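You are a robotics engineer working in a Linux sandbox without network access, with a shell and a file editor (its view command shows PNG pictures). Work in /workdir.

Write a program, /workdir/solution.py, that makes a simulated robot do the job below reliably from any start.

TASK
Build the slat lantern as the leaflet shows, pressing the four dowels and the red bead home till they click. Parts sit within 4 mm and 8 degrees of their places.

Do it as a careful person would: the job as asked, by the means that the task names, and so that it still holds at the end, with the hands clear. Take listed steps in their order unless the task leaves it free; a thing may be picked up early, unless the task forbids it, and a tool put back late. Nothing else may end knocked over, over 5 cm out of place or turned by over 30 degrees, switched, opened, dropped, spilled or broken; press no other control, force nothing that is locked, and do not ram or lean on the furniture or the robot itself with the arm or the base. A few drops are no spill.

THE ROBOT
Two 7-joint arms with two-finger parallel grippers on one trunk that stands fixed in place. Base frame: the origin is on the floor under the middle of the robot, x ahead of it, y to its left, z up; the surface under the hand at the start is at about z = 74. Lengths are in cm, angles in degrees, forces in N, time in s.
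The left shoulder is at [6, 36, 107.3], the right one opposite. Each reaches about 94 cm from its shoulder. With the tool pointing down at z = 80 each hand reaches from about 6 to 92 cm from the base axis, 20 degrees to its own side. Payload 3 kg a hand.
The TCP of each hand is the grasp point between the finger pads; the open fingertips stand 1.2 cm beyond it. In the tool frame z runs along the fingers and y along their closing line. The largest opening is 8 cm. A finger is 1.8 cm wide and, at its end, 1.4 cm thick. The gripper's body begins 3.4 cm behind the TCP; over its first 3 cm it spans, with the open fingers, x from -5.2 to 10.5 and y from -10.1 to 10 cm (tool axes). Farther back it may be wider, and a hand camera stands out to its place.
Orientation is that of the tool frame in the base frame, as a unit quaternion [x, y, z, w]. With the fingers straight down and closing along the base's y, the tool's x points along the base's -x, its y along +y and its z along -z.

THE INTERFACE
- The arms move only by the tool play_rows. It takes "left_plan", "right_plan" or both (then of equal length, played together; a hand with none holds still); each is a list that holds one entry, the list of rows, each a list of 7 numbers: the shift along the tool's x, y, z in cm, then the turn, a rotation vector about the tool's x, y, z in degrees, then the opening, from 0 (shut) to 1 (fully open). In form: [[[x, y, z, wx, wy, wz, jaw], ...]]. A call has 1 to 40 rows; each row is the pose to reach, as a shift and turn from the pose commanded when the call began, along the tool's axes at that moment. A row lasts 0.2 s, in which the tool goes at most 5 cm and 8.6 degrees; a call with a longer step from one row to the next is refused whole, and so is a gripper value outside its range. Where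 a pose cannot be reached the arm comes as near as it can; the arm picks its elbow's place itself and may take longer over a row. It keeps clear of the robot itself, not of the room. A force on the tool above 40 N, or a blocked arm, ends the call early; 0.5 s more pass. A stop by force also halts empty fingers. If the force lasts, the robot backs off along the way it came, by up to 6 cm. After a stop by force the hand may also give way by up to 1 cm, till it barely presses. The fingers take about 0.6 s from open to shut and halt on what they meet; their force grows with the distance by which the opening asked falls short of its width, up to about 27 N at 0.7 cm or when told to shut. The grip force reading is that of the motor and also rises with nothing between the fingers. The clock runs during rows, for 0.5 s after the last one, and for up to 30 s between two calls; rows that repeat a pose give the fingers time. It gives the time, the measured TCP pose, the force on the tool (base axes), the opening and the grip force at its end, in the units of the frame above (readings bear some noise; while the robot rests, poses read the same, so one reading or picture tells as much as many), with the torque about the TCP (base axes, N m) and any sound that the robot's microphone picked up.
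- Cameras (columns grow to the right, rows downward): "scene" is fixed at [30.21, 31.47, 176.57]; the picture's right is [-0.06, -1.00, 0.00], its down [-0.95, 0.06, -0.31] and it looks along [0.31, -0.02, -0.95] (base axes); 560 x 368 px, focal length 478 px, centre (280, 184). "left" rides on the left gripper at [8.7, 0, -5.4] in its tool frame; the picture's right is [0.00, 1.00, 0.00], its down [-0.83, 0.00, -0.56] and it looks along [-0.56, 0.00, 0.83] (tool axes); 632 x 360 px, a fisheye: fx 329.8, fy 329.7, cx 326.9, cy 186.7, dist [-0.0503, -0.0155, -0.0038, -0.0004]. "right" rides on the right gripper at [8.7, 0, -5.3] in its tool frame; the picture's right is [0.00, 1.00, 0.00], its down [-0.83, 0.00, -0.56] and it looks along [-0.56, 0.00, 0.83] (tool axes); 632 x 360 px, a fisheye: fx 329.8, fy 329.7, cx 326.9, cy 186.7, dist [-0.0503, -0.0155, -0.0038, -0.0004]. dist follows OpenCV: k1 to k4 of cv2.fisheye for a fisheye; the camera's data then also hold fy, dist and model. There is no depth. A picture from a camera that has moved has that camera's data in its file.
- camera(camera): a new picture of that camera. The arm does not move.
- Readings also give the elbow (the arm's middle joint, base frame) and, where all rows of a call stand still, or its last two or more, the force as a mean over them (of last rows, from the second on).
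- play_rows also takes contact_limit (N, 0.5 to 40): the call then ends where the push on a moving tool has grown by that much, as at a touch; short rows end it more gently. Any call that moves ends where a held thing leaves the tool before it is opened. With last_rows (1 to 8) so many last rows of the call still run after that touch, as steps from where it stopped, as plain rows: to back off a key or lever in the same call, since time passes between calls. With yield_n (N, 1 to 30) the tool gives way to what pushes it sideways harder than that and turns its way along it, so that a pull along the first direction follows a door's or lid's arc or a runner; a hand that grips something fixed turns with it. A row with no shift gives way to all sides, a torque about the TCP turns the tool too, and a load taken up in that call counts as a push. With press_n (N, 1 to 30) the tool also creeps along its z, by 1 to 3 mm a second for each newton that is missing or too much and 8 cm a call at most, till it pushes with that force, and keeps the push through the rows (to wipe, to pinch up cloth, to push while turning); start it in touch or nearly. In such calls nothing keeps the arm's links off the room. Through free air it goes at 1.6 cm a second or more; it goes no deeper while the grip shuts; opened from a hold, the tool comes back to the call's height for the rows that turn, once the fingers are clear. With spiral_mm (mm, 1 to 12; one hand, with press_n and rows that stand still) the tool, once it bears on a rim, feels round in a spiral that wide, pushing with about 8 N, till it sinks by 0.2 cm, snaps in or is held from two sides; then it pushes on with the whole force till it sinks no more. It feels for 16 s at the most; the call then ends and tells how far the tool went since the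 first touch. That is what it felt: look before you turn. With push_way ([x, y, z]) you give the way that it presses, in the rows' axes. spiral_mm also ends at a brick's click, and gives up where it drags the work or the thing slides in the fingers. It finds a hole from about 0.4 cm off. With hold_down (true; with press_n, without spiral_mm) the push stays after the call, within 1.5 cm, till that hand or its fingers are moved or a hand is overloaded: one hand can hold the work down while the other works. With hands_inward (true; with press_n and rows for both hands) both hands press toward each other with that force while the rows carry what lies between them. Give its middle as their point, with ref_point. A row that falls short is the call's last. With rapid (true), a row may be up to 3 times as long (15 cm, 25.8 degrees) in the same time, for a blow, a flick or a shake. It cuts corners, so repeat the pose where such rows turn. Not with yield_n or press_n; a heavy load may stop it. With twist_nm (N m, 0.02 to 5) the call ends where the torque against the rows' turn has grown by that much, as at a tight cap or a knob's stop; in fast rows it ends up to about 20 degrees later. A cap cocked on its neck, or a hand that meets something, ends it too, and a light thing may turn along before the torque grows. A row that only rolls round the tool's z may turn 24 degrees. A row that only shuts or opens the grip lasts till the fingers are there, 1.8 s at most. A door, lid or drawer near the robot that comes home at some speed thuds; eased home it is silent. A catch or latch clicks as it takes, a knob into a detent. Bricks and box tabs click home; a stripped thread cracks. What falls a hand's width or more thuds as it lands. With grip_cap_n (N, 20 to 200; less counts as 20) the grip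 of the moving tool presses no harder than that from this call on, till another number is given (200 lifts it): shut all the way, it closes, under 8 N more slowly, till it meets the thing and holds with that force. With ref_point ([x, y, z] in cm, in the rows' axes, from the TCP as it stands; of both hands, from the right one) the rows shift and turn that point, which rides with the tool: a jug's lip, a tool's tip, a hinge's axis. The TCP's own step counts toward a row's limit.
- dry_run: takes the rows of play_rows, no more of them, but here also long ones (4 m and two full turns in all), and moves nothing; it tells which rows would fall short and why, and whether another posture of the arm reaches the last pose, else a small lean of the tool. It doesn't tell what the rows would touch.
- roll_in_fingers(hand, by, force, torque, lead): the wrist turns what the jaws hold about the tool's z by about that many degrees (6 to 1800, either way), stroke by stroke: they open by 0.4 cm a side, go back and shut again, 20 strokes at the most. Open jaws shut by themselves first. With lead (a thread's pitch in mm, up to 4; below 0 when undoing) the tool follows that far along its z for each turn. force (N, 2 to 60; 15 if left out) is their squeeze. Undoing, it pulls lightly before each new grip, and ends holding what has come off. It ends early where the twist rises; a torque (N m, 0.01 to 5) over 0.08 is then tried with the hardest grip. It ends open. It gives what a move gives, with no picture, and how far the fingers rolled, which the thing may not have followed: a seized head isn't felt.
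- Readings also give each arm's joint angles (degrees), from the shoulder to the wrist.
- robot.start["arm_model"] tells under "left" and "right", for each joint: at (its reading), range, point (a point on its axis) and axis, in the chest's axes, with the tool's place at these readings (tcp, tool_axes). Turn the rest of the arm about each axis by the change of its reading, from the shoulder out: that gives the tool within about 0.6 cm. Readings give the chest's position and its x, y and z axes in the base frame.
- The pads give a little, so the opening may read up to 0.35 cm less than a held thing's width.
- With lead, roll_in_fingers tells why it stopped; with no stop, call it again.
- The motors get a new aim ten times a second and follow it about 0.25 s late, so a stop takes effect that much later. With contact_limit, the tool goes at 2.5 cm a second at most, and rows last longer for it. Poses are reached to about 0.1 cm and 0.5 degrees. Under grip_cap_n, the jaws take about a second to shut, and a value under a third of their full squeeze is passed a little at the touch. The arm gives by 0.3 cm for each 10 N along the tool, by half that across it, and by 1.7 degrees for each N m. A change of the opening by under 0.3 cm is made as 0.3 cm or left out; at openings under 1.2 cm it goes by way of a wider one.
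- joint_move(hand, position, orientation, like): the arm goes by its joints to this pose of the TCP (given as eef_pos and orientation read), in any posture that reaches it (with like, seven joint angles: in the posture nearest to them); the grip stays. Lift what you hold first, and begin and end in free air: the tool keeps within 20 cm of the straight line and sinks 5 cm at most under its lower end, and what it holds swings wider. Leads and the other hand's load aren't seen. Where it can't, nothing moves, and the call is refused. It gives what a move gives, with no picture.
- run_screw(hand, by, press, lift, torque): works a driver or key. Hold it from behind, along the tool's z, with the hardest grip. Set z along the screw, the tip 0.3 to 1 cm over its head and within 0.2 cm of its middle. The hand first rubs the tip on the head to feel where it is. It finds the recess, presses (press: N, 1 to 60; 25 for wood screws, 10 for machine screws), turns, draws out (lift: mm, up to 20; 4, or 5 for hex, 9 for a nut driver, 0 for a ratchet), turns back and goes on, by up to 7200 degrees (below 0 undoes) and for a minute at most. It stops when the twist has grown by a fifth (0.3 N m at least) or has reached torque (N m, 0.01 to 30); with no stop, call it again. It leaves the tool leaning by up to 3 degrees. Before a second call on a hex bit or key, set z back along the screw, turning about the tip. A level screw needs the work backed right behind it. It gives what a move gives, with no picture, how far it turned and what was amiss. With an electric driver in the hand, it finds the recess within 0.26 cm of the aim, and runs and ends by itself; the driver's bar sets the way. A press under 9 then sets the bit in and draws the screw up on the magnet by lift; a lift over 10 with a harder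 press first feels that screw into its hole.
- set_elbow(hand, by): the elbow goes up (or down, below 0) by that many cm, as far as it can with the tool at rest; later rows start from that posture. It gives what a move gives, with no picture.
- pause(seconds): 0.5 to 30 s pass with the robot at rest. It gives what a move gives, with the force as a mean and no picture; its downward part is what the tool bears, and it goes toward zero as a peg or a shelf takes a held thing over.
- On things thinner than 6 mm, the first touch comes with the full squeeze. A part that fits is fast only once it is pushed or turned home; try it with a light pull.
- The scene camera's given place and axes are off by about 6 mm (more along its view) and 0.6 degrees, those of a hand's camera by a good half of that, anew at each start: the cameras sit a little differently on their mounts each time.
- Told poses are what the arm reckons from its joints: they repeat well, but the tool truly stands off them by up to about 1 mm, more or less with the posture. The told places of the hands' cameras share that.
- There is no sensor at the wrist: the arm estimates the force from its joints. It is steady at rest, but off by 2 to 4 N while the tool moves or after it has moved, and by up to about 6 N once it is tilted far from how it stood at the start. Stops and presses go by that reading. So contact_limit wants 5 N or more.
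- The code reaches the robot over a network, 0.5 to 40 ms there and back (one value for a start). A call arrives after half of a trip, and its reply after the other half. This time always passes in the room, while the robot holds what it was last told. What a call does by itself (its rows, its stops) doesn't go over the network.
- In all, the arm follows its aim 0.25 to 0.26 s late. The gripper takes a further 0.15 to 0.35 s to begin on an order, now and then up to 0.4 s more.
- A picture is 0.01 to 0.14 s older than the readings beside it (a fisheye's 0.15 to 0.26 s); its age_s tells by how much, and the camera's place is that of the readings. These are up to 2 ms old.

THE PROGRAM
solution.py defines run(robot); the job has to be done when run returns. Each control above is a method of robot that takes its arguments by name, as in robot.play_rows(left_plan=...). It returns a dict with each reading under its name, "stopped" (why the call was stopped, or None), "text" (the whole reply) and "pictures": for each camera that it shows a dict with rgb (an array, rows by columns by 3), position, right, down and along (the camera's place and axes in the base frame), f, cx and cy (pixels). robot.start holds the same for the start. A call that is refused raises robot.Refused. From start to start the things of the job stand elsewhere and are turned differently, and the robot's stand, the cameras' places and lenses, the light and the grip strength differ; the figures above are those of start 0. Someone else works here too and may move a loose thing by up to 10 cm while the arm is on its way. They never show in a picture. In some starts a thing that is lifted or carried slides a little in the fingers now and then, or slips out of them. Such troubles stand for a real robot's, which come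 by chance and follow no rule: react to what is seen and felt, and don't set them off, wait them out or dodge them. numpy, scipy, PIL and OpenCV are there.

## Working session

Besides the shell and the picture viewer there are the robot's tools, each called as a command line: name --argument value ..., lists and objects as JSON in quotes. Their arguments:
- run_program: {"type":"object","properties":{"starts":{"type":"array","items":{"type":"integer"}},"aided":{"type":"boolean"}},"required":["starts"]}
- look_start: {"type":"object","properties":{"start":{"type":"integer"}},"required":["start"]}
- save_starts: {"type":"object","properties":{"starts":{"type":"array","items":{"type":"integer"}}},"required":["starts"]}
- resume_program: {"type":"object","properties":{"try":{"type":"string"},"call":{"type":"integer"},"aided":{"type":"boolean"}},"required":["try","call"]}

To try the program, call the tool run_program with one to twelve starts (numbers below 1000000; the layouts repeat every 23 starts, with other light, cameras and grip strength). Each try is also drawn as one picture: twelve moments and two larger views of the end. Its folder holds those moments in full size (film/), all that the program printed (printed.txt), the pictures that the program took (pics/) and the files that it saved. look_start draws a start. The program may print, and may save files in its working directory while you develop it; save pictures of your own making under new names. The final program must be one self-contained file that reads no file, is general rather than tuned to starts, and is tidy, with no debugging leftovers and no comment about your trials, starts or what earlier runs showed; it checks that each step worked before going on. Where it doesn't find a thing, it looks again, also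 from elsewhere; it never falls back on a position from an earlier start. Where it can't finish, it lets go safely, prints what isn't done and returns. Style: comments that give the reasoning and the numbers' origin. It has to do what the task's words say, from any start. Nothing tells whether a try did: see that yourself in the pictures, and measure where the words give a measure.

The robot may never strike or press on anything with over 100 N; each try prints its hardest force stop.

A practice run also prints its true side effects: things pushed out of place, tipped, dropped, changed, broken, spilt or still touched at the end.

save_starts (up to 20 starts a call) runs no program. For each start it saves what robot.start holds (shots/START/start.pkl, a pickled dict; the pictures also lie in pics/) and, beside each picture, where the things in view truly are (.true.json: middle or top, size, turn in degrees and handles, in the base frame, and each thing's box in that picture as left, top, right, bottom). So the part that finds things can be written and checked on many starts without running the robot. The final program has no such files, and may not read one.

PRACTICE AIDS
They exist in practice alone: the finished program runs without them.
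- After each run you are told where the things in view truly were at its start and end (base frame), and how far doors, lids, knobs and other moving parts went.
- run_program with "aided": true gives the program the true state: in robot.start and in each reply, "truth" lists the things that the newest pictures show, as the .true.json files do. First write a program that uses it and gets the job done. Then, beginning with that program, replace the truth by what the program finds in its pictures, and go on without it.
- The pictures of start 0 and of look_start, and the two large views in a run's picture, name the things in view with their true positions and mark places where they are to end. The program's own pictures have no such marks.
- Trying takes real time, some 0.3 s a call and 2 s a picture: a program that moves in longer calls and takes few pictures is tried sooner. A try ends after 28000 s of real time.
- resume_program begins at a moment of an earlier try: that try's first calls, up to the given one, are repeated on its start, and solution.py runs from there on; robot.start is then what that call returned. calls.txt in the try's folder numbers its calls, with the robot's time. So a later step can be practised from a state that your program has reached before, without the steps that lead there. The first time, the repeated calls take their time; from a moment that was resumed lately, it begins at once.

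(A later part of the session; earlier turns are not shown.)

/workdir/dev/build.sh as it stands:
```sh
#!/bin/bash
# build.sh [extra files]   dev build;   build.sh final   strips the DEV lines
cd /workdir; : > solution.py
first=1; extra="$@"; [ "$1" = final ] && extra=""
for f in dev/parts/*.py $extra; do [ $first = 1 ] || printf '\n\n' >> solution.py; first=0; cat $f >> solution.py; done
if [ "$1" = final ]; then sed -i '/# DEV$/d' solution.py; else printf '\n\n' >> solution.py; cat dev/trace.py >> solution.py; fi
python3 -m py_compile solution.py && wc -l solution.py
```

```bash
cd /workdir && dev/build.sh && wc -l dev/parts/*.py
```

```text
2175 solution.py
   146 dev/parts/10_head.py
   246 dev/parts/20_shapes.py
   251 dev/parts/30_vision.py
   216 dev/parts/40_arms.py
   183 dev/parts/50_finding.py
   279 dev/parts/60_bench.py
   150 dev/parts/70_grips.py
   185 dev/parts/75_plan.py
   135 dev/parts/80_hands.py
   213 dev/parts/85_seating.py
   105 dev/parts/90_job.py
  2109 total
```

```bash
cd /workdir && cat dev/parts/10_head.py dev/parts/20_shapes.py
```

```text
"""Builds the slat lantern of the leaflet.

The order is the leaflet's: tea light, shade, four dowels, five crosswise pairs of slats (red,
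orange, yellow, green, blue), roof, bead. The left hand builds; the right hand fetches what lies
beyond the left one's reach and lends its camera for a second view.

Every part has a model of its shape. The models are fitted to the edges in the hands' pictures,
which gives the places of the parts on the table, in the fingers and on the lantern, and also the
small errors of the cameras' mounts. The same models, with those of the arms and the room, tell
which grips and ways are free.

Lengths are in cm, angles in degrees, forces in N; places are in the robot's base frame.
"""
import copy
import itertools
import re
from collections import Counter, namedtuple
from functools import cached_property, lru_cache

import cv2
import numpy as np
from scipy import ndimage
from scipy.spatial.transform import Rotation

# ---------------------------------------------------------------------------------------------
# Measures. The table's height is given; the parts were measured in calibrated close-ups.
# ---------------------------------------------------------------------------------------------
TABLE = 74.0
BASE_SIDE, BASE_HIGH = 12.8, 2.4
RING_RADIUS, RING_HIGH = 2.5, 0.55
HOLE = 4.3  # the holes of base, slats and roof lie this far from the middle, along each side
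SLAT_LONG, SLAT_WIDE, SLAT_HIGH = 11.2, 1.8, 1.5
DOWEL_RADIUS, DOWEL_LONG = 0.4, 10.2
DOWEL_SUNK = 1.45  # how deep a dowel that is home stands in the base
RACK_LONG, RACK_WIDE, RACK_HIGH = 15.2, 2.9, 2.35
RACK_PITCH, RACK_FLOOR = 4.0, 0.4
LIGHT_RADIUS, LIGHT_HIGH, FLAME_TOP = 1.88, 1.8, 3.5
SHADE_RADIUS, SHADE_HIGH = 2.9, 6.6
ROOF_SIDE, ROOF_HIGH = 11.2, 0.4
KNOB_RADIUS, KNOB_TOP, PIN_RADIUS, PIN_TOP = 1.2, 2.6, 0.25, 3.6
BEAD_RADIUS, BEAD_HIGH = 1.0, 2.1
LAYERS = ("red", "orange", "yellow", "green", "blue")

UP = np.array([0.0, 0.0, 1.0])
DOWN = np.diag([-1.0, 1.0, -1.0])  # the tool with its fingers down, its camera toward the robot


class Trouble(Exception):
    """A step that has not worked."""


def turn(axis, degrees):
    """The rotation matrix about "x", "y" or "z"."""
    c, s = np.cos(np.radians(degrees)), np.sin(np.radians(degrees))
    return np.array({"x": [[1, 0, 0], [0, c, -s], [0, s, c]],
                     "y": [[c, 0, s], [0, 1, 0], [-s, 0, c]],
                     "z": [[c, -s, 0], [s, c, 0], [0, 0, 1]]}[axis])


def from_vector(degrees):
    return cv2.Rodrigues(np.radians(np.asarray(degrees, float)))[0]


def to_vector(rot):
    return Rotation.from_matrix(rot).as_rotvec(degrees=True)


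def norm(v):
    return np.sqrt(np.einsum("...i,...i", v, v))


def cross(a, b):
    return a[..., [1, 2, 0]] * b[..., [2, 0, 1]] - a[..., [2, 0, 1]] * b[..., [1, 2, 0]]


def unit(v):
    return v / (norm(v)[..., None] + 1e-12)


def wrap(degrees, period=360.0):
    return (degrees + period / 2) % period - period / 2


def heading(v):
    return np.degrees(np.arctan2(v[1], v[0]))


def angle_between(a, b):
    return np.degrees(np.arccos(np.clip(np.dot(unit(a), unit(b)), -1, 1)))


class Pose:
    """A place and an orientation. a @ b is the pose b, given in the frame of a."""

    def __init__(self, pos=(0, 0, 0), rot=np.eye(3)):
        self.pos, self.rot = np.array(pos, float), np.array(rot, float)

    def __matmul__(self, other):
        return Pose(self.pos + self.rot @ other.pos, self.rot @ other.rot)

    def inverse(self):
        return Pose(-self.rot.T @ self.pos, self.rot.T)

    def outward(self, points):
        return np.asarray(points, float) @ self.rot.T + self.pos

    def inward(self, points):
        return (np.asarray(points, float) - self.pos) @ self.rot

    def shifted(self, by):
        return Pose(self.pos + by, self.rot)

    def lifted(self, by):
        return self.shifted(UP * by)

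    def close_to(self, other):
        return norm(self.pos - other.pos) < 0.4 and norm(to_vector(self.rot.T @ other.rot)) < 2

    @property
    def yaw(self):
        return heading(self.rot[:, 0])

    @property
    def tilt(self):
        return angle_between(self.rot[:, 2], UP)


def standing(x, y, yaw=0.0, z=TABLE):
    return Pose([x, y, z], turn("z", yaw))


def tool(pos, yaw=0.0, pitch=0.0):
    """A pose of the tool. A pitch about its closing line lowers the camera and tilts its view up."""
    return Pose(pos, turn("z", yaw) @ turn("y", -pitch) @ DOWN)


def frame(pos, z, x):
    """The pose with this z axis whose x axis lies toward x."""
    z = unit(z)
    x = unit(x - z * np.dot(x, z))
    return Pose(pos, np.array([x, cross(z, x), z]).T)


def swing(a, b):
    """The shortest turn, as a rotation vector, that takes the direction a to the direction b."""
    return unit(cross(a, b)) * angle_between(a, b)
# ---------------------------------------------------------------------------------------------
# Shapes: every thing is a few convex solids
# ---------------------------------------------------------------------------------------------
def box_corners(low, high):
    return np.array(list(itertools.product(*zip(low, high))), float)


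class Box:
    """A block between two corners. With a colour, its outline is looked for in pictures."""

    def __init__(self, low, high, colour=None):
        self.low, self.high = np.array(low, float), np.array(high, float)
        self.colour = colour
        self.corners = box_corners(low, high)

    def distance(self, points):
        over = np.maximum(self.low - points, points - self.high)
        return norm(np.maximum(over, 0)) + np.minimum(over.max(-1), 0)

    def crossing(self, eye, ways):
        """The stretch, as shares of each way from the eye, that lies within the solid."""
        ways = np.where(np.abs(ways) < 1e-9, 1e-9, ways)
        a, b = (self.low - eye) / ways, (self.high - eye) / ways
        return np.minimum(a, b).max(-1), np.maximum(a, b).min(-1)

    def ticks(self):
        """Marks along each axis, 0.5 cm apart, or wider on a large solid."""
        step = max(0.5, norm(self.high - self.low) / 22)
        return [np.linspace(a, b, int(np.ceil((b - a) / step)) + 1)
                for a, b in zip(self.low, self.high)]

    @cached_property
    def skin(self):
        points = np.stack(np.meshgrid(*self.ticks()), -1).reshape(-1, 3)
        return points[self.distance(points) > -1e-6]


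class Round(Box):
    """A convex body turned about z, from (height, radius) pairs; for distances, a cylinder."""

    def __init__(self, profile, colour=None):
        heights, radii = np.array(profile, float).T
        self.colour, self.radius = colour, radii.max()
        self.low = np.array([-self.radius, -self.radius, heights.min()])
        self.high = np.array([self.radius, self.radius, heights.max()])
        self.corners = np.vstack([circle(r, 48) + UP * z for z, r in profile])

    def distance(self, points):
        over = np.stack([norm(points[..., :2]) - self.radius,
                         np.maximum(self.low[2] - points[..., 2], points[..., 2] - self.high[2])], -1)
        return norm(np.maximum(over, 0)) + np.minimum(over.max(-1), 0)

    def crossing(self, eye, ways):
        enter, leave = Box.crossing(self, eye, ways)
        a, b = (ways[:, :2] ** 2).sum(1) + 1e-12, ways[:, :2] @ eye[:2]
        square = b * b - a * (eye[:2] @ eye[:2] - self.radius ** 2)
        root = np.sqrt(np.maximum(square, 0))
        return np.maximum(enter, (-b - root) / a), np.minimum(leave, (-b + root) / a)

    @cached_property
    def skin(self):
        across, _, heights = self.ticks()
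        return np.vstack([circle(self.radius, 3 * len(across)) + UP * z for z in heights])


def circle(radius, count):
    a = np.arange(count) * 2 * np.pi / count
    return np.stack([radius * np.cos(a), radius * np.sin(a), 0 * a], 1)


def block(long, wide, high, colour=None):
    return Box([-long / 2, -wide / 2, 0], [long / 2, wide / 2, high], colour)


def post(radius, low, high, colour=None):
    return Round([(low, radius), (high, radius)], colour)


# The solids of each kind of thing, about the middle of its foot. Dowel and bead have eased ends.
BEAD_FOOT = [(0, 0.58), (0.05, 0.79), (0.2, 0.94), (0.4, BEAD_RADIUS)]
SOLIDS = {
    "base": [block(BASE_SIDE, BASE_SIDE, BASE_HIGH, "brown"),
             post(RING_RADIUS, BASE_HIGH, BASE_HIGH + RING_HIGH)],
    "tea light": [post(LIGHT_RADIUS, 0, LIGHT_HIGH),
                  post(LIGHT_RADIUS, LIGHT_HIGH - 0.01, LIGHT_HIGH, "white"),
                  post(0.35, LIGHT_HIGH, FLAME_TOP)],
    "shade": [post(SHADE_RADIUS, 0, SHADE_HIGH, "tint")],
    "rack": [block(RACK_LONG, RACK_WIDE, RACK_HIGH, "wood")],
    "dowel": [Round([(0, 0.3), (0.1, DOWEL_RADIUS), (DOWEL_LONG - 0.1, DOWEL_RADIUS),
                     (DOWEL_LONG, 0.3)], "wood")],
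    "roof": [block(ROOF_SIDE, ROOF_SIDE, ROOF_HIGH, "wood"),
             post(KNOB_RADIUS, ROOF_HIGH, KNOB_TOP), post(PIN_RADIUS, KNOB_TOP, PIN_TOP)],
    "bead": [Round(BEAD_FOOT + [(1.65, BEAD_RADIUS), (1.87, 0.93), (2.03, 0.72), (BEAD_HIGH, 0.45)], "red")],
    "hole": [post(0.41, -0.19, -0.18, "black")],  # in the base, under its chamfer
    **{colour + " slat": [block(SLAT_LONG, SLAT_WIDE, SLAT_HIGH, colour)] for colour in LAYERS},
}


class Thing:
    """A part or a piece of the room, where it is believed to be."""

    def __init__(self, name, pose, solids=None):
        self.name, self.pose = name, pose
        self.solids = SOLIDS[name] if solids is None else solids
        self.low = np.min([s.low for s in self.solids], 0)
        self.high = np.max([s.high for s in self.solids], 0)
        self.bounds = np.vstack([box_corners(s.low, s.high) for s in self.solids])
        self.centre, self.kind = (self.low + self.high) / 2, name.split()[-1]

    @property
    def is_round(self):
        return isinstance(self.solids[0], Round)

    def at(self, pose):
        twin = copy.copy(self)
        twin.pose = pose
        return twin

    @property
    def middle(self):
        return self.pose.outward(self.centre)

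    def corners(self):
        return self.pose.outward(np.vstack([s.corners for s in self.solids]))

    def skin(self):
        """Points on the surface."""
        return self.pose.outward(np.vstack([s.skin for s in self.solids]))

    def distance(self, points):
        own = self.pose.inward(points)
        return np.min([s.distance(own) for s in self.solids], 0)

    def hides(self, eye, points, depth=0.25):
        """Which points lie at least depth behind the thing's surface, seen from the eye."""
        eye, hidden = self.pose.inward(eye), np.zeros(len(points), bool)
        ways = self.pose.inward(points) - eye
        for solid in self.solids:
            enter, leave = solid.crossing(eye, ways)
            hidden |= (np.minimum(leave, 1) - np.maximum(enter, 0)) * norm(ways) > depth
        return hidden


class Seated(Thing):
    """A part that sits on another thing, at a place in that one's frame, and moves with it."""

    def __init__(self, name, holder, place):
        self.holder, self.home = holder, True  # a push fit is not home till it has clicked
        super().__init__(name, holder.pose @ place)

    @property
    def pose(self):
        return self.holder.pose @ self.place

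    @pose.setter
    def pose(self, pose):
        self.place = self.holder.pose.inverse() @ pose


# The hand in the tool frame, from the given measures and from its outline as the other hand's
# camera sees it: body, the small box on its back, camera, camera's stalk, wrist, wrist's knob.
TIP = 1.2  # the fingertips stand this far beyond the TCP
HAND = Thing("hand", Pose(), [
    Box([-2.1, -10.15, -12.5], [2.1, 10.1, -3.4]), Box([-5.3, -1.8, -8.2], [-2, 1.8, -4.4]),
    Box([7.2, -1.7, -8.4], [11.1, 1.7, -4.9]), Box([2, -0.7, -10], [7.5, 0.7, -7]),
    post(4.5, -29, -9.5), Box([-3, 0, -15.5], [3, 9.2, -11])])


@lru_cache(maxsize=256)
def fingers(width, fat=0.0):
    """Both fingers at an opening: the pad's end, the slanting part and the thick root."""
    solids = []
    for half, inner, outer, back, front in ((0.9, 0.0, 1.4, -1.0, TIP), (1.0, 0.5, 2.1, -1.8, -0.9),
                                            (1.1, 0.7, 2.7, -3.5, -1.6)):
        for side in (1, -1):
            ys = sorted((side * (width / 2 + inner - fat), side * (width / 2 + outer + fat)))
            solids.append(Box([-half - fat, ys[0], back], [half + fat, ys[1], front + fat]))
    return Thing("fingers", Pose(), solids)


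LEAFLET_WIDE, LEAFLET_HIGH, LEAFLET_LEAN = 42.6, 30.3, 27.0  # an A3 board on a folded stand
TABLE_DEEP = 50.0
OWN_WIDE = 74.1  # farther than this from the table's left edge lies another kit, which is left alone
WALL_GAP = 3.15  # between the table's left edge and the wall


def leaflet(foot):
    half = LEAFLET_WIDE / 2
    return Thing("leaflet", foot @ Pose(rot=turn("y", LEAFLET_LEAN)),
                 [Box([0, -half, 0], [2, half, LEAFLET_HIGH])])


class Room:
    """All that is not a part, from the table's near left corner and the middle of the leaflet's foot."""

    def __init__(self, corner, foot):
        def piece(name, origin, low, high):
            return Thing(name, origin, [Box(low, high)])

        self.corner, self.foot, self.leaflet = corner, foot, leaflet(foot)
        half = LEAFLET_WIDE / 2
        self.table = piece("table", corner, [-0.5, -200, -10], [100, 0.5, 0])
        self.furniture = [
            self.table, self.leaflet, leaflet(corner @ Pose([31.2, -102.5, 0])),
            piece("stand", foot, [1, -half, 0], [19, half, 2]),
            piece("stand", foot, [6, -half, 0], [19, half, 11]),
            piece("stand", foot, [12, -half, 0], [19, half, 22]),
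            piece("wall", corner, [-120, WALL_GAP, -80], [100, 50, 150]),
            piece("wall", corner, [TABLE_DEEP + 1, -200, -80], [100, 50, 150]),
            piece("door frame", corner, [-2.2, WALL_GAP - 1.8, -80], [3.5, WALL_GAP, 150]),
            piece("door handle", corner, [-22, WALL_GAP - 7, 25.5], [-7, WALL_GAP, 30]),
            piece("other kit", corner, [4, -79, 0], [15.5, -OWN_WIDE, 3.3]),
            piece("other kit", corner, [18.5, -79, 0], [28.7, -OWN_WIDE, 5]),
            piece("other kit", corner, [2.5, -92, 0], [31, -82, 5]),
            piece("other kit", corner, [2.5, -140, 0], [31, -92, 10])]

    def on_table(self, points, inset=0.0):
        """Which points lie over the part of the table that belongs to this job."""
        own, behind = self.corner.inward(points), self.foot.inward(points)
        return ((own[..., 0] > inset) & (own[..., 0] < TABLE_DEEP - inset)
                & (own[..., 1] < -inset) & (own[..., 1] > inset - OWN_WIDE)
                & ((behind[..., 0] < -inset) | (np.abs(behind[..., 1]) > LEAFLET_WIDE / 2 + inset)))


class Space:
    """What a hand has to keep clear of: loose things as points, large ones as solids."""

    def __init__(self, loose, large):
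        self.things = [*loose, *large]
        self.skins = [t.skin() for t in loose]
        self.axes = np.array([t.pose.rot for t in self.things])
        shifts = np.array([t.pose.pos @ t.pose.rot for t in self.things])
        self.low, self.high = shifts + [t.low for t in self.things], shifts + [t.high for t in self.things]

    def touched(self, body, margin):
        """The things that a body comes nearer to than margin."""
        spread = body.pose.outward(body.bounds) @ self.axes
        near = ((spread.min(1) < self.high + margin) & (spread.max(1) > self.low - margin)).all(1)
        found = set()
        for i in np.flatnonzero(near):
            solid, points = (body, self.skins[i]) if i < len(self.skins) else (self.things[i], body.skin())
            own = solid.pose.inward(points)
            points = points[((own > solid.low - margin) & (own < solid.high + margin)).all(1)]
            if len(points) and solid.distance(points).min() < margin:
                found.add(self.things[i])
        return found
```

```bash
cd /workdir && cat dev/parts/30_vision.py dev/parts/40_arms.py
```

```text
# ---------------------------------------------------------------------------------------------
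# Pictures
# ---------------------------------------------------------------------------------------------
# Hue (degrees) and saturation of each material once the table has been balanced to grey. The
# ranges are wide enough for shaded sides and for highlights, where the red channel clips.
COLOURS = {"red": ((-20, 10), (0.42, 2)), "orange": ((12, 37), (0.59, 2)),
           "yellow": ((38, 70), (0.54, 2)), "green": ((105, 165), (0.28, 2)),
           "glass": ((90, 165), (0.17, 2)), "blue": ((205, 250), (0.24, 2)),
           "brown": ((7, 28), (0.22, 0.66)), "wood": ((25, 100), (0.13, 0.64)),
           "dull": ((-999, 999), (-1, 0.25))}


class Camera:
    """What is learnt about a hand's camera: its mount's error and its colour cast."""

    def __init__(self, grey=None):
        self.mount = np.zeros(6)  # a shift and a turn, in the camera's own axes
        self.grey = grey


def sample(image, pixels):
    """The image's values at pixels of any shape (..., 2); zero outside."""
    flat = np.asarray(pixels, np.float32).reshape(-1, 2)
    padded = np.vstack([flat, np.zeros((-len(flat) % 512, 2), np.float32)]).reshape(-1, 512, 2)
    values = cv2.remap(image, padded, None, cv2.INTER_LINEAR).reshape(-1, *image.shape[2:])
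    return values[:len(flat)].reshape(*np.shape(pixels)[:-1], *image.shape[2:])


class View:
    """A picture of a hand's fisheye camera. hands are the grippers, which may hide things."""

    def __init__(self, picture, camera, hands=()):
        self.camera, self.hands = camera, list(hands)
        self.rgb = cv2.GaussianBlur(picture["rgb"].astype(np.float32), (0, 0), 0.6)
        axes = np.array([picture["right"], picture["down"], picture["along"]], float).T
        self.told = Pose(picture["position"], Rotation.from_matrix(axes).as_matrix())
        self.focal = np.array([picture["f"], picture["fy"]])
        self.centre = np.array([picture["cx"], picture["cy"]])
        self.lens = np.array(picture["dist"], float)
        self.maps = {}
        if camera.grey is None:
            camera.grey = self.table_colour()

    @property
    def pose(self):
        mount = self.camera.mount
        return self.told @ Pose(mount[:3], from_vector(mount[3:]))

    def detach(self):
        """Gives the view a camera of its own, whose mount may be fitted to this one picture."""
        self.told, self.camera = self.pose, Camera(self.camera.grey)
        return self

    def project(self, points):
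        """The pixels of points, by OpenCV's fisheye model; far outside for those behind."""
        own = self.pose.inward(points)
        off = norm(own[..., :2]) + 1e-9
        angle = np.arctan2(off, own[..., 2])
        bent = np.where(angle < 1.3, angle * np.polyval([*self.lens[::-1], 1], angle ** 2), 9.0)
        return self.centre + self.focal * own[..., :2] * (bent / off)[..., None]

    def shows(self, points, things=(), border=3):
        """Which points lie in the picture (within the lens' bright circle) and are not hidden."""
        pixels, eye = self.project(points), self.pose.pos
        size = np.array(self.rgb.shape[1::-1])
        seen = ((pixels > border) & (pixels < size - 1 - border)).all(-1)
        seen &= norm((pixels - self.centre) / self.focal) < 0.93
        for thing in [*self.hands, *things]:
            if seen.any():
                seen[seen] = ~thing.hides(eye, points[seen])
        return seen

    def table_colour(self):
        """The colour of the table, which fills most of a picture taken from high above it."""
        spots = np.mgrid[-14:15, -20:21, 0:1].reshape(3, -1).T.astype(float)
        ahead = self.told.rot[:, 2]
        spots += self.told.pos + ahead * (TABLE - self.told.pos[2]) / ahead[2]
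        colours = sample(self.rgb, self.project(spots[self.shows(spots)]))
        bright = colours.max(1)
        colours = colours[(colours.min(1) > 0.64 * bright) & (bright < 250) & (bright > 60)]
        return np.median(colours / colours[:, 1:2], 0).astype(np.float32)

    def colour(self, name):
        """How well each pixel has a colour, from 0 to 1. White, black and the glass's tint go by contrast."""
        if "hsv" not in self.maps:
            self.maps["hsv"] = cv2.cvtColor(self.rgb / self.camera.grey / 255, cv2.COLOR_RGB2HSV)
        if name not in self.maps:
            hue, strength, value = cv2.split(self.maps["hsv"])
            if name == "white":
                self.maps[name] = 4 * np.log(self.rgb[..., 1:].mean(-1) + 10)
            elif name == "black":
                self.maps[name] = -np.log(self.rgb.mean(-1) + 10)
            elif name == "tint":
                self.maps[name] = 3.5 * np.log((self.rgb[..., 1] + 10) / (self.rgb[..., 0] + 10))
            else:
                (h0, h1), (s0, s1) = COLOURS[name]
                hue = np.where(hue > 300, hue - 360, hue)
                self.maps[name] = (np.clip(np.minimum(hue - h0, h1 - hue) / 4 + 0.5, 0, 1)
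                                   * np.clip(np.minimum(strength - s0, s1 - strength) / 0.08 + 0.5, 0, 1)
                                   * np.clip(value / 0.04 - 0.5, 0, 1)).astype(np.float32)
        return self.maps[name]


# ---------------------------------------------------------------------------------------------
# Fitting a model to the edges in pictures
# ---------------------------------------------------------------------------------------------
def outline(solid, pose, view, spacing=5.0):
    """Points on a solid's outline, in its own frame, and the outline's outward normals in the picture."""
    eye = pose.inward(view.pose.pos)
    rays = unit(solid.corners - eye)
    ahead = unit(rays.mean(0))
    across = unit(cross(ahead, np.eye(3)[np.argmin(np.abs(ahead))]))
    flat = rays @ np.array([across, cross(ahead, across)]).T / np.maximum(rays @ ahead, 0.02)[:, None]
    ring = solid.corners[cv2.convexHull((flat * 1000).astype(np.float32), returnPoints=False)[:, 0]]
    ring = np.vstack([ring, ring[:1]])
    rays = unit(ring - eye)
    run = np.r_[0, np.cumsum(norm(np.diff(rays, axis=0)))] * view.focal[0]
    count = int(np.clip(run[-1] / spacing, 28, 160))
    marks = (np.arange(count) + 0.5) * run[-1] / count
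    points, before, after = (np.stack([np.interp(marks + d, run, ring[:, i]) for i in range(3)], 1)
                             for d in (0, -1.5, 1.5))
    here, back, forth = (view.project(pose.outward(p)) for p in (points, before, after))
    along = unit(forth - back)
    normals = np.stack([along[:, 1], -along[:, 0]], 1)
    inward = view.project(pose.outward(points + 0.01 * ((solid.low + solid.high) / 2 - points))) - here
    normals *= -np.sign((normals * inward).sum(1))[:, None]
    straight = (unit(forth - here) * unit(here - back)).sum(1) > 0.9  # corners are blurred away
    return points[straight], normals[straight]


class Edges:
    """Where a thing's outline is found in one view, within reach (cm) of where it is expected."""

    def __init__(self, thing, view, reach, others=()):
        self.thing, self.view = thing, view
        found = [self.search(s, reach, others) for s in thing.solids if s.colour]
        self.expected = sum(f[0] for f in found)
        self.points, self.normals, self.pixels = (np.vstack([f[i] for f in found]) for i in (1, 2, 3))

    def search(self, solid, reach, others):
        view, pose = self.view, self.thing.pose
        points, normals = outline(solid, pose, view)
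        own = [s for s in self.thing.solids if s is not solid and s.low[2] >= solid.high[2] - 1e-6]
        hiding = [t for t in others if t is not self.thing and (self.thing.kind, t.kind) != ("hole", "base")]
        seen = view.shows(pose.outward(points), hiding + ([Thing("rest", pose, own)] if own else []))
        points, normals = points[seen], normals[seen]
        if len(points) == 0:
            return 0, points, normals, normals
        places = pose.outward(points)
        pixels = view.project(places)
        span = np.clip(reach * view.focal[0] / norm(places - view.pose.pos), 2.0, 40.0)
        steps = np.arange(-np.ceil(span.max()) - 4, np.ceil(span.max()) + 4.1, 0.5)
        lines = pixels[:, None] + steps[:, None] * normals[:, None]
        # First the step from the thing's colour to another one, the nearest of equal ones.
        step = np.r_[np.ones(5), np.zeros(3), -np.ones(5)] / 5
        fall = ndimage.correlate1d(sample(view.colour(solid.colour), lines), step, axis=1, mode="nearest")
        fall *= fall >= ndimage.maximum_filter1d(fall, 7, axis=1)
        near = np.abs(steps) / span[:, None]
        best = np.argmax(np.where(near <= 1, np.minimum(fall, 1) * (1 - 0.35 * near), -1), 1)
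        rows = np.arange(len(points))
        good = fall[rows, best] > 0.35
        # Then, to a fraction of a pixel, the steepest change of the picture itself next to it.
        side = np.stack([normals[:, 1], -normals[:, 0]], 1)[:, None]
        rgb = sum(sample(view.rgb, lines + k * side) for k in (-1, 0, 1))
        slope = norm(ndimage.gaussian_filter1d(rgb, 1.3, axis=1, order=1))
        peak = np.argmax(np.where(np.abs(steps - steps[best][:, None]) <= 2.0, slope, -1), 1)
        a, b, c = (slope[rows, peak + k] for k in (-1, 0, 1))
        good &= (b >= a) & (b >= c)
        offset = steps[peak] + 0.25 * np.clip((a - c) / np.minimum(a - 2 * b + c, -1e-6), -1, 1)
        pixels = pixels + offset[:, None] * normals
        return len(points), points[good], normals[good], pixels[good]

    def errors(self):
        """How far, in pixels, the model's outline lies outside the edges found."""
        model = self.view.project(self.thing.pose.outward(self.points))
        return ((model - self.pixels) * self.normals).sum(1)


# How far a pose may be off, for its shifts and its turns about the thing's own axes (0: fixed).
ON_TABLE = (3, 3, 0, 0, 0, 30)
ROUND = (3, 3, 0, 0, 0, 0)
MOUNT = (0.3, 0.3, 0.5, 0.35, 0.35, 0.35)  # the given errors of a camera's mount


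def adjust(edges, freedom, cameras=(), start=None):
    """Moves things (and cameras' mounts) so that the models' outlines lie on the edges.

    freedom gives for each thing how far it may be off the pose in start. Edges count as good to
    half a pixel, and those far off count little.
    """
    things = list(freedom)
    start = start or {t: t.pose for t in things}
    scales = np.array([freedom[t] for t in things] + [MOUNT] * len(cameras), float).reshape(-1, 6)
    free = scales > 0
    now = np.zeros(scales.shape)
    for i, thing in enumerate(things):
        pivot = Pose(thing.centre)
        change = (start[thing] @ pivot).inverse() @ thing.pose @ pivot
        now[i] = np.r_[change.pos, to_vector(change.rot)]
    for i, camera in enumerate(cameras):
        now[len(things) + i] = camera.mount

    def errors(x):
        now[free] = x * scales[free]
        for thing, row in zip(things, now):
            thing.pose = (start[thing] @ Pose(thing.centre + row[:3], from_vector(row[3:]))
                          @ Pose(-thing.centre))
        for camera, row in zip(cameras, now[len(things):]):
            camera.mount = row.copy()
        return np.concatenate([e.errors() for e in edges]) / 0.5

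    x = now[free] / scales[free]
    for _ in range(3):  # Gauss-Newton steps, each with its weights found by iteration
        off, step = errors(x), np.zeros(len(x))
        slopes = np.array([errors(x + d) - off for d in 0.001 * np.eye(len(x))]) / 0.001
        for _ in range(12):
            # Edges count fully up to the typical error, so that a model that is far off is drawn in.
            left = off + step @ slopes
            soft = max(1.5, np.percentile(np.abs(left), 60)) if len(left) else 1.5
            weighted = slopes / (1 + (left / soft) ** 2)
            step = np.linalg.solve(weighted @ slopes.T + np.eye(len(x)), -weighted @ off - x)
        x = x + step
        if np.abs(step @ slopes).max(initial=0) < 1:
            break
    errors(x)


FOUND = 0.45  # the agreement from which a thing counts as found; a true fit gives 0.7 and more


def agreement(edges):
    """The share of the expected outline that was found within 1.5 pixels (or 0.6 mm, close up)."""
    hits = 0
    for e in edges:
        near = e.view.focal[0] * 0.06 / norm(e.thing.pose.outward(e.points) - e.view.pose.pos)
        hits += (np.abs(e.errors()) < np.maximum(near, 1.5)).sum()
    return hits / max(sum(e.expected for e in edges), 12)


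def fit(thing, views, freedom, others=(), reaches=(0.8, 0.4, 0.2), riders=(), cameras=()):
    """Fits a thing, with what rides on it, to views, searching ever closer; gives the agreement."""
    def edges(reach):
        return [Edges(t, view, reach, others) for t in (thing, *riders) for view in views]

    start = {thing: thing.pose}
    for reach in reaches:
        found = edges(reach)
        if sum(len(e.points) for e in found) < 8:
            return 0.0
        adjust(found, {thing: freedom}, cameras, start)
    return agreement(edges(0.2))
# ---------------------------------------------------------------------------------------------
# The arms
# ---------------------------------------------------------------------------------------------
# From the arm's model: the wrist joint lies 20.7 behind the TCP and 8.8 off the tool's axis, on
# the shoulder's side. Upper arm and forearm span 71.9 when straight; at 71 the elbow still bends
# by 18 degrees.
WRIST_BACK, WRIST_OFF = 20.7, 8.8
UPPER_ARM, FOREARM, STRETCH = 32.66, 39.28, 71.0
# The last joint goes from -209 to 119. Near its ends the arm swings its elbow out, toward the wall.
ROLL_MIDDLE, ROLL_PLAY = -45.0, 140.0
LEAST_STEEP = np.cos(np.radians(50))  # leaning farther, the wrist nears the end of its bend and flips
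# With the third joint near 90 degrees and the upper arm upright, the elbow flips out to the side.
TWIST_EASY, TWIST_MOST = 25.0, 50.0
ROW_TURN = 7.5  # of the 8.6 degrees that a row may turn


class Linkage:
    """An arm's joints, from its given model, in order to tell beforehand where its elbow will go."""

    def __init__(self, start, side):
        model = start["arm_model"][side]
        chest = Pose(start["chest position"], np.array(start["chest axes"]).T)
        self.zero, self.limits = np.array(model["at"]), np.array(model["range"])
        self.points, self.axes = chest.outward(model["point"]), unit(np.array(model["axis"]) @ chest.rot.T)
        self.tool = chest @ Pose(model["tcp"], np.array(model["tool_axes"]).T)

    def chain(self, joints):
        """The tool's pose, and a point and the direction of each joint's axis."""
        link, points, axes = Pose(), [], []
        for point, axis, angle in zip(self.points, self.axes, joints - self.zero):
            points.append(link.outward(point))
            axes.append(link.rot @ axis)
            rot = from_vector(axis * angle)
            link = link @ Pose(point - rot @ point, rot)
        return link @ self.tool, np.array(points), np.array(axes)

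    def rates(self, joints):
        """The tool's pose, and how it shifts and turns for a degree of each joint."""
        pose, points, axes = self.chain(joints)
        return pose, np.vstack([np.radians(cross(axes, pose.pos - points)).T, axes.T])

    def follow(self, joints, pose):
        """The joints after a step to a pose near by.

        The robot takes the least change of the joints that gets it there, so that its elbow swings
        out by up to 10 cm as the hand turns; this tells the elbow's place to about 0.3 cm.
        """
        now, rates = self.rates(joints)
        return joints + np.linalg.pinv(rates) @ np.r_[pose.pos - now.pos, to_vector(pose.rot @ now.rot.T)]

    def swings(self, joints, sense):
        """Postures, 8 degrees apart, as the elbow swings one way round while the tool stays put."""
        pose, rates = self.rates(joints)
        last = sense * np.linalg.svd(rates)[2][-1]
        for _ in range(12):
            idle = np.linalg.svd(self.rates(joints)[1])[2][-1]
            last = idle * np.sign(idle @ last)
            joints = self.follow(self.follow(joints + 8 * last, pose), pose)
            yield joints

    def allows(self, joints):
        return ((joints > self.limits[:, 0] + 3) & (joints < self.limits[:, 1] - 3)).all()


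class Arm:
    """One arm: its readings, its shape and its moves.

    load is what it holds, in the tool frame, and source is that thing as it stood before.
    """

    def __init__(self, robot, side):
        self.robot, self.side = robot, side
        self.sign = 1 if side == "left" else -1
        self.shoulder = np.array([6.0, 36.0 * self.sign, 107.3])
        # Its rest is out of the other hand's way and, on the left, clear of the wall and the door.
        self.rest = tool([52, 34 if side == "left" else -42, TABLE + 29])
        self.camera, self.jaw, self.clicked = Camera(), 1.0, False
        self.load = self.source = None
        # The wrist's housing stands out by 12.5 toward the other arm and by 5.8 on the outer side.
        # The forearm joins it on the inner side and fills out toward the elbow.
        inner, outer = -12.5 * self.sign, 5.8 * self.sign
        self.wrist_shape = Thing("wrist", Pose(), [post(5.4, *sorted((inner, outer)))])
        self.forearm_shape = Thing("forearm", Pose(), [
            Box([-5.5, min(inner, edge), start], [5.5, max(inner, edge), end])
            for edge, start, end in ((0, 3, 11), (outer / 2, 11, 17), (outer, 17, 28))])
        # The elbow's housing stands out by 13 on the outer side; it is given 2.5 to spare.
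        self.elbow_shape = Thing("elbow", Pose(), [post(7, *sorted((0, 15.5 * self.sign)))])
        self.linkage = Linkage(robot.start, side)
        self.note(robot.start)

    def note(self, reply):
        def reading(name):
            return np.array(reply[f"{self.side}_{name}"], float)

        self.pose = Pose(reading("eef_pos"), Rotation.from_quat(reading("orientation")).as_matrix())
        self.width, self.force = float(reading("width")), reading("wrist_force")
        self.joints = reading("joint angles")
        self.elbow = reading("elbow")  # DEV
        self.clicked |= bool(re.search(r"heard:.*(snap|click)", reply["text"]))
        self.text = reply["text"]  # DEV

    # --- geometry ---
    def roll(self, pose):
        """The last joint's angle at a pose, from the middle of its range."""
        return wrap(self.sign * heading(pose.inward(self.shoulder)) - ROLL_MIDDLE)

    def spare(self, pose):
        """How much farther the arm could stretch than it has to."""
        x, y, z = pose.inward(self.shoulder)
        return STRETCH - np.hypot(np.hypot(x, y) - WRIST_OFF, z + WRIST_BACK)

    def reaches(self, pose):
        return self.spare(pose) >= 0 and abs(self.roll(pose)) <= ROLL_PLAY and -pose.rot[2, 2] > LEAST_STEEP

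    def drawn_in(self, pose):
        """The pose, shifted toward the shoulder as far as it takes to reach it."""
        while self.spare(pose) < 0:
            pose = pose.shifted(0.5 * unit((self.shoulder - pose.pos) * [1, 1, 0]))
        return pose

    def usual_posture(self, pose):
        """Wrist and elbow at a pose, with the elbow up, and turned inward if the hand is far out."""
        toward = self.shoulder - [0, 15 * self.sign * (pose.pos[1] * self.sign > 40), 0]
        wrist = frame(pose.outward([0, 0, -WRIST_BACK]), pose.rot[:, 2], toward - pose.pos).outward([WRIST_OFF, 0, 0])
        span = norm(self.shoulder - wrist)
        rise = np.arccos(min((FOREARM ** 2 + span ** 2 - UPPER_ARM ** 2) / (2 * FOREARM * span), 1))
        return wrist, frame(wrist, toward - wrist, UP).outward(FOREARM * np.array([np.sin(rise), 0, np.cos(rise)]))

    def limbs(self, pose, joints=None):
        """Wrist and forearm at a pose; where the joints are known, the elbow as well."""
        if joints is None:
            (wrist, elbow), known = self.usual_posture(pose), []
        else:
            _, points, axes = self.linkage.chain(joints)
            wrist, elbow = points[5], points[3]
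            hinge = axes[3] * np.sign(self.linkage.axes[3, 1])
            known = [self.elbow_shape.at(frame(elbow, hinge, UP))]
        across = cross(pose.rot[:, 2], wrist - pose.pos)
        return [self.wrist_shape.at(frame(wrist, across, pose.rot[:, 2])),
                self.forearm_shape.at(frame(wrist, elbow - wrist, cross(across, elbow - wrist))), *known]

    def body(self):
        """The whole arm as it stands."""
        return [self.finger_pair(fat=0.3), HAND.at(self.pose), *self.limbs(self.pose, self.joints)]

    def finger_pair(self, pose=None, width=None, fat=0.0):
        width = self.width if width is None else width
        return fingers(round(width, 1), fat).at(pose or self.pose)

    def carried(self, pose=None):
        return self.load.at((pose or self.pose) @ self.load.pose)

    def line(self, start, goal, pace):
        """Poses from start to goal, pace apart, with half steps at both ends.

        The turn about the vertical goes the way round that the last joint allows.
        """
        leans = [swing(-UP, p.rot[:, 2]) for p in (start, goal)]
        yaws = []
        for pose, lean in zip((start, goal), leans):
            middle = heading(pose.pos - self.shoulder) + self.sign * ROLL_MIDDLE
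            yaws.append(middle + wrap(heading((from_vector(-lean) @ pose.rot @ DOWN)[:, 0]) - middle))
        turned = abs(yaws[1] - yaws[0]) + norm(leans[1] - leans[0])
        count = int(np.ceil(max(norm(goal.pos - start.pos) / pace, turned / ROW_TURN, 1)))
        shares = [*((np.arange(count) + 0.5) / count), 1.0]
        return [Pose(start.pos + s * (goal.pos - start.pos),
                     from_vector(leans[0] + s * (leans[1] - leans[0]))
                     @ turn("z", yaws[0] + s * (yaws[1] - yaws[0])) @ DOWN) for s in shares]

    # --- moves ---
    def play(self, poses, **options):
        """Goes through poses; gives the reason of a stop, or None.

        Rows are reckoned from the measured pose: in free air it is the commanded one, and after a
        stop or a press it is all that is known.
        """
        while poses:
            back, rows = self.pose.inverse(), []
            for pose in poses[:40]:
                step = back @ pose
                rows.append([*map(float, step.pos), *map(float, to_vector(step.rot)), self.jaw])
                if norm(rows[-1][3:6]) > 165:  # a rotation vector flips over at 180 degrees
                    break
            poses = poses[len(rows):]
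            reply = self.robot.play_rows(**{self.side + "_plan": [rows]}, **options)
            self.note(reply)
            if reply["stopped"]:
                return reply["stopped"]
        return None

    def move(self, *goals, pace=3.5, settle=0, **options):
        """Goes along straight lines; settle is a number of rows to stand still for at the end."""
        poses = [self.pose]
        for goal in goals:
            poses += self.line(poses[-1], goal, pace)
        return self.play(poses[1:] + poses[-1:] * settle, **options)

    def take_posture(self, joints):
        """Swings the elbow round while the hand stays where it is; gives the reason of a failure, or None."""
        try:
            reply = self.robot.joint_move(
                hand=self.side, position=self.pose.pos.tolist(), like=joints.tolist(),
                orientation=Rotation.from_matrix(self.pose.rot).as_quat().tolist())
        except self.robot.Refused as refusal:
            return str(refusal)
        self.note(reply)
        trace("posture", self.joints, self.joints - joints, self.elbow)  # DEV
        return reply["stopped"] or ("the elbow hasn't come round" if abs(self.joints - joints).max() > 6 else None)

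    def set_fingers(self, width, **options):
        """Opens to a width; 0 shuts them."""
        self.jaw = float(np.clip(width / 8, 0, 1))
        self.play([self.pose] * 3, **options)

    def picture(self):
        return self.robot.camera(camera=self.side)["pictures"][self.side]
```

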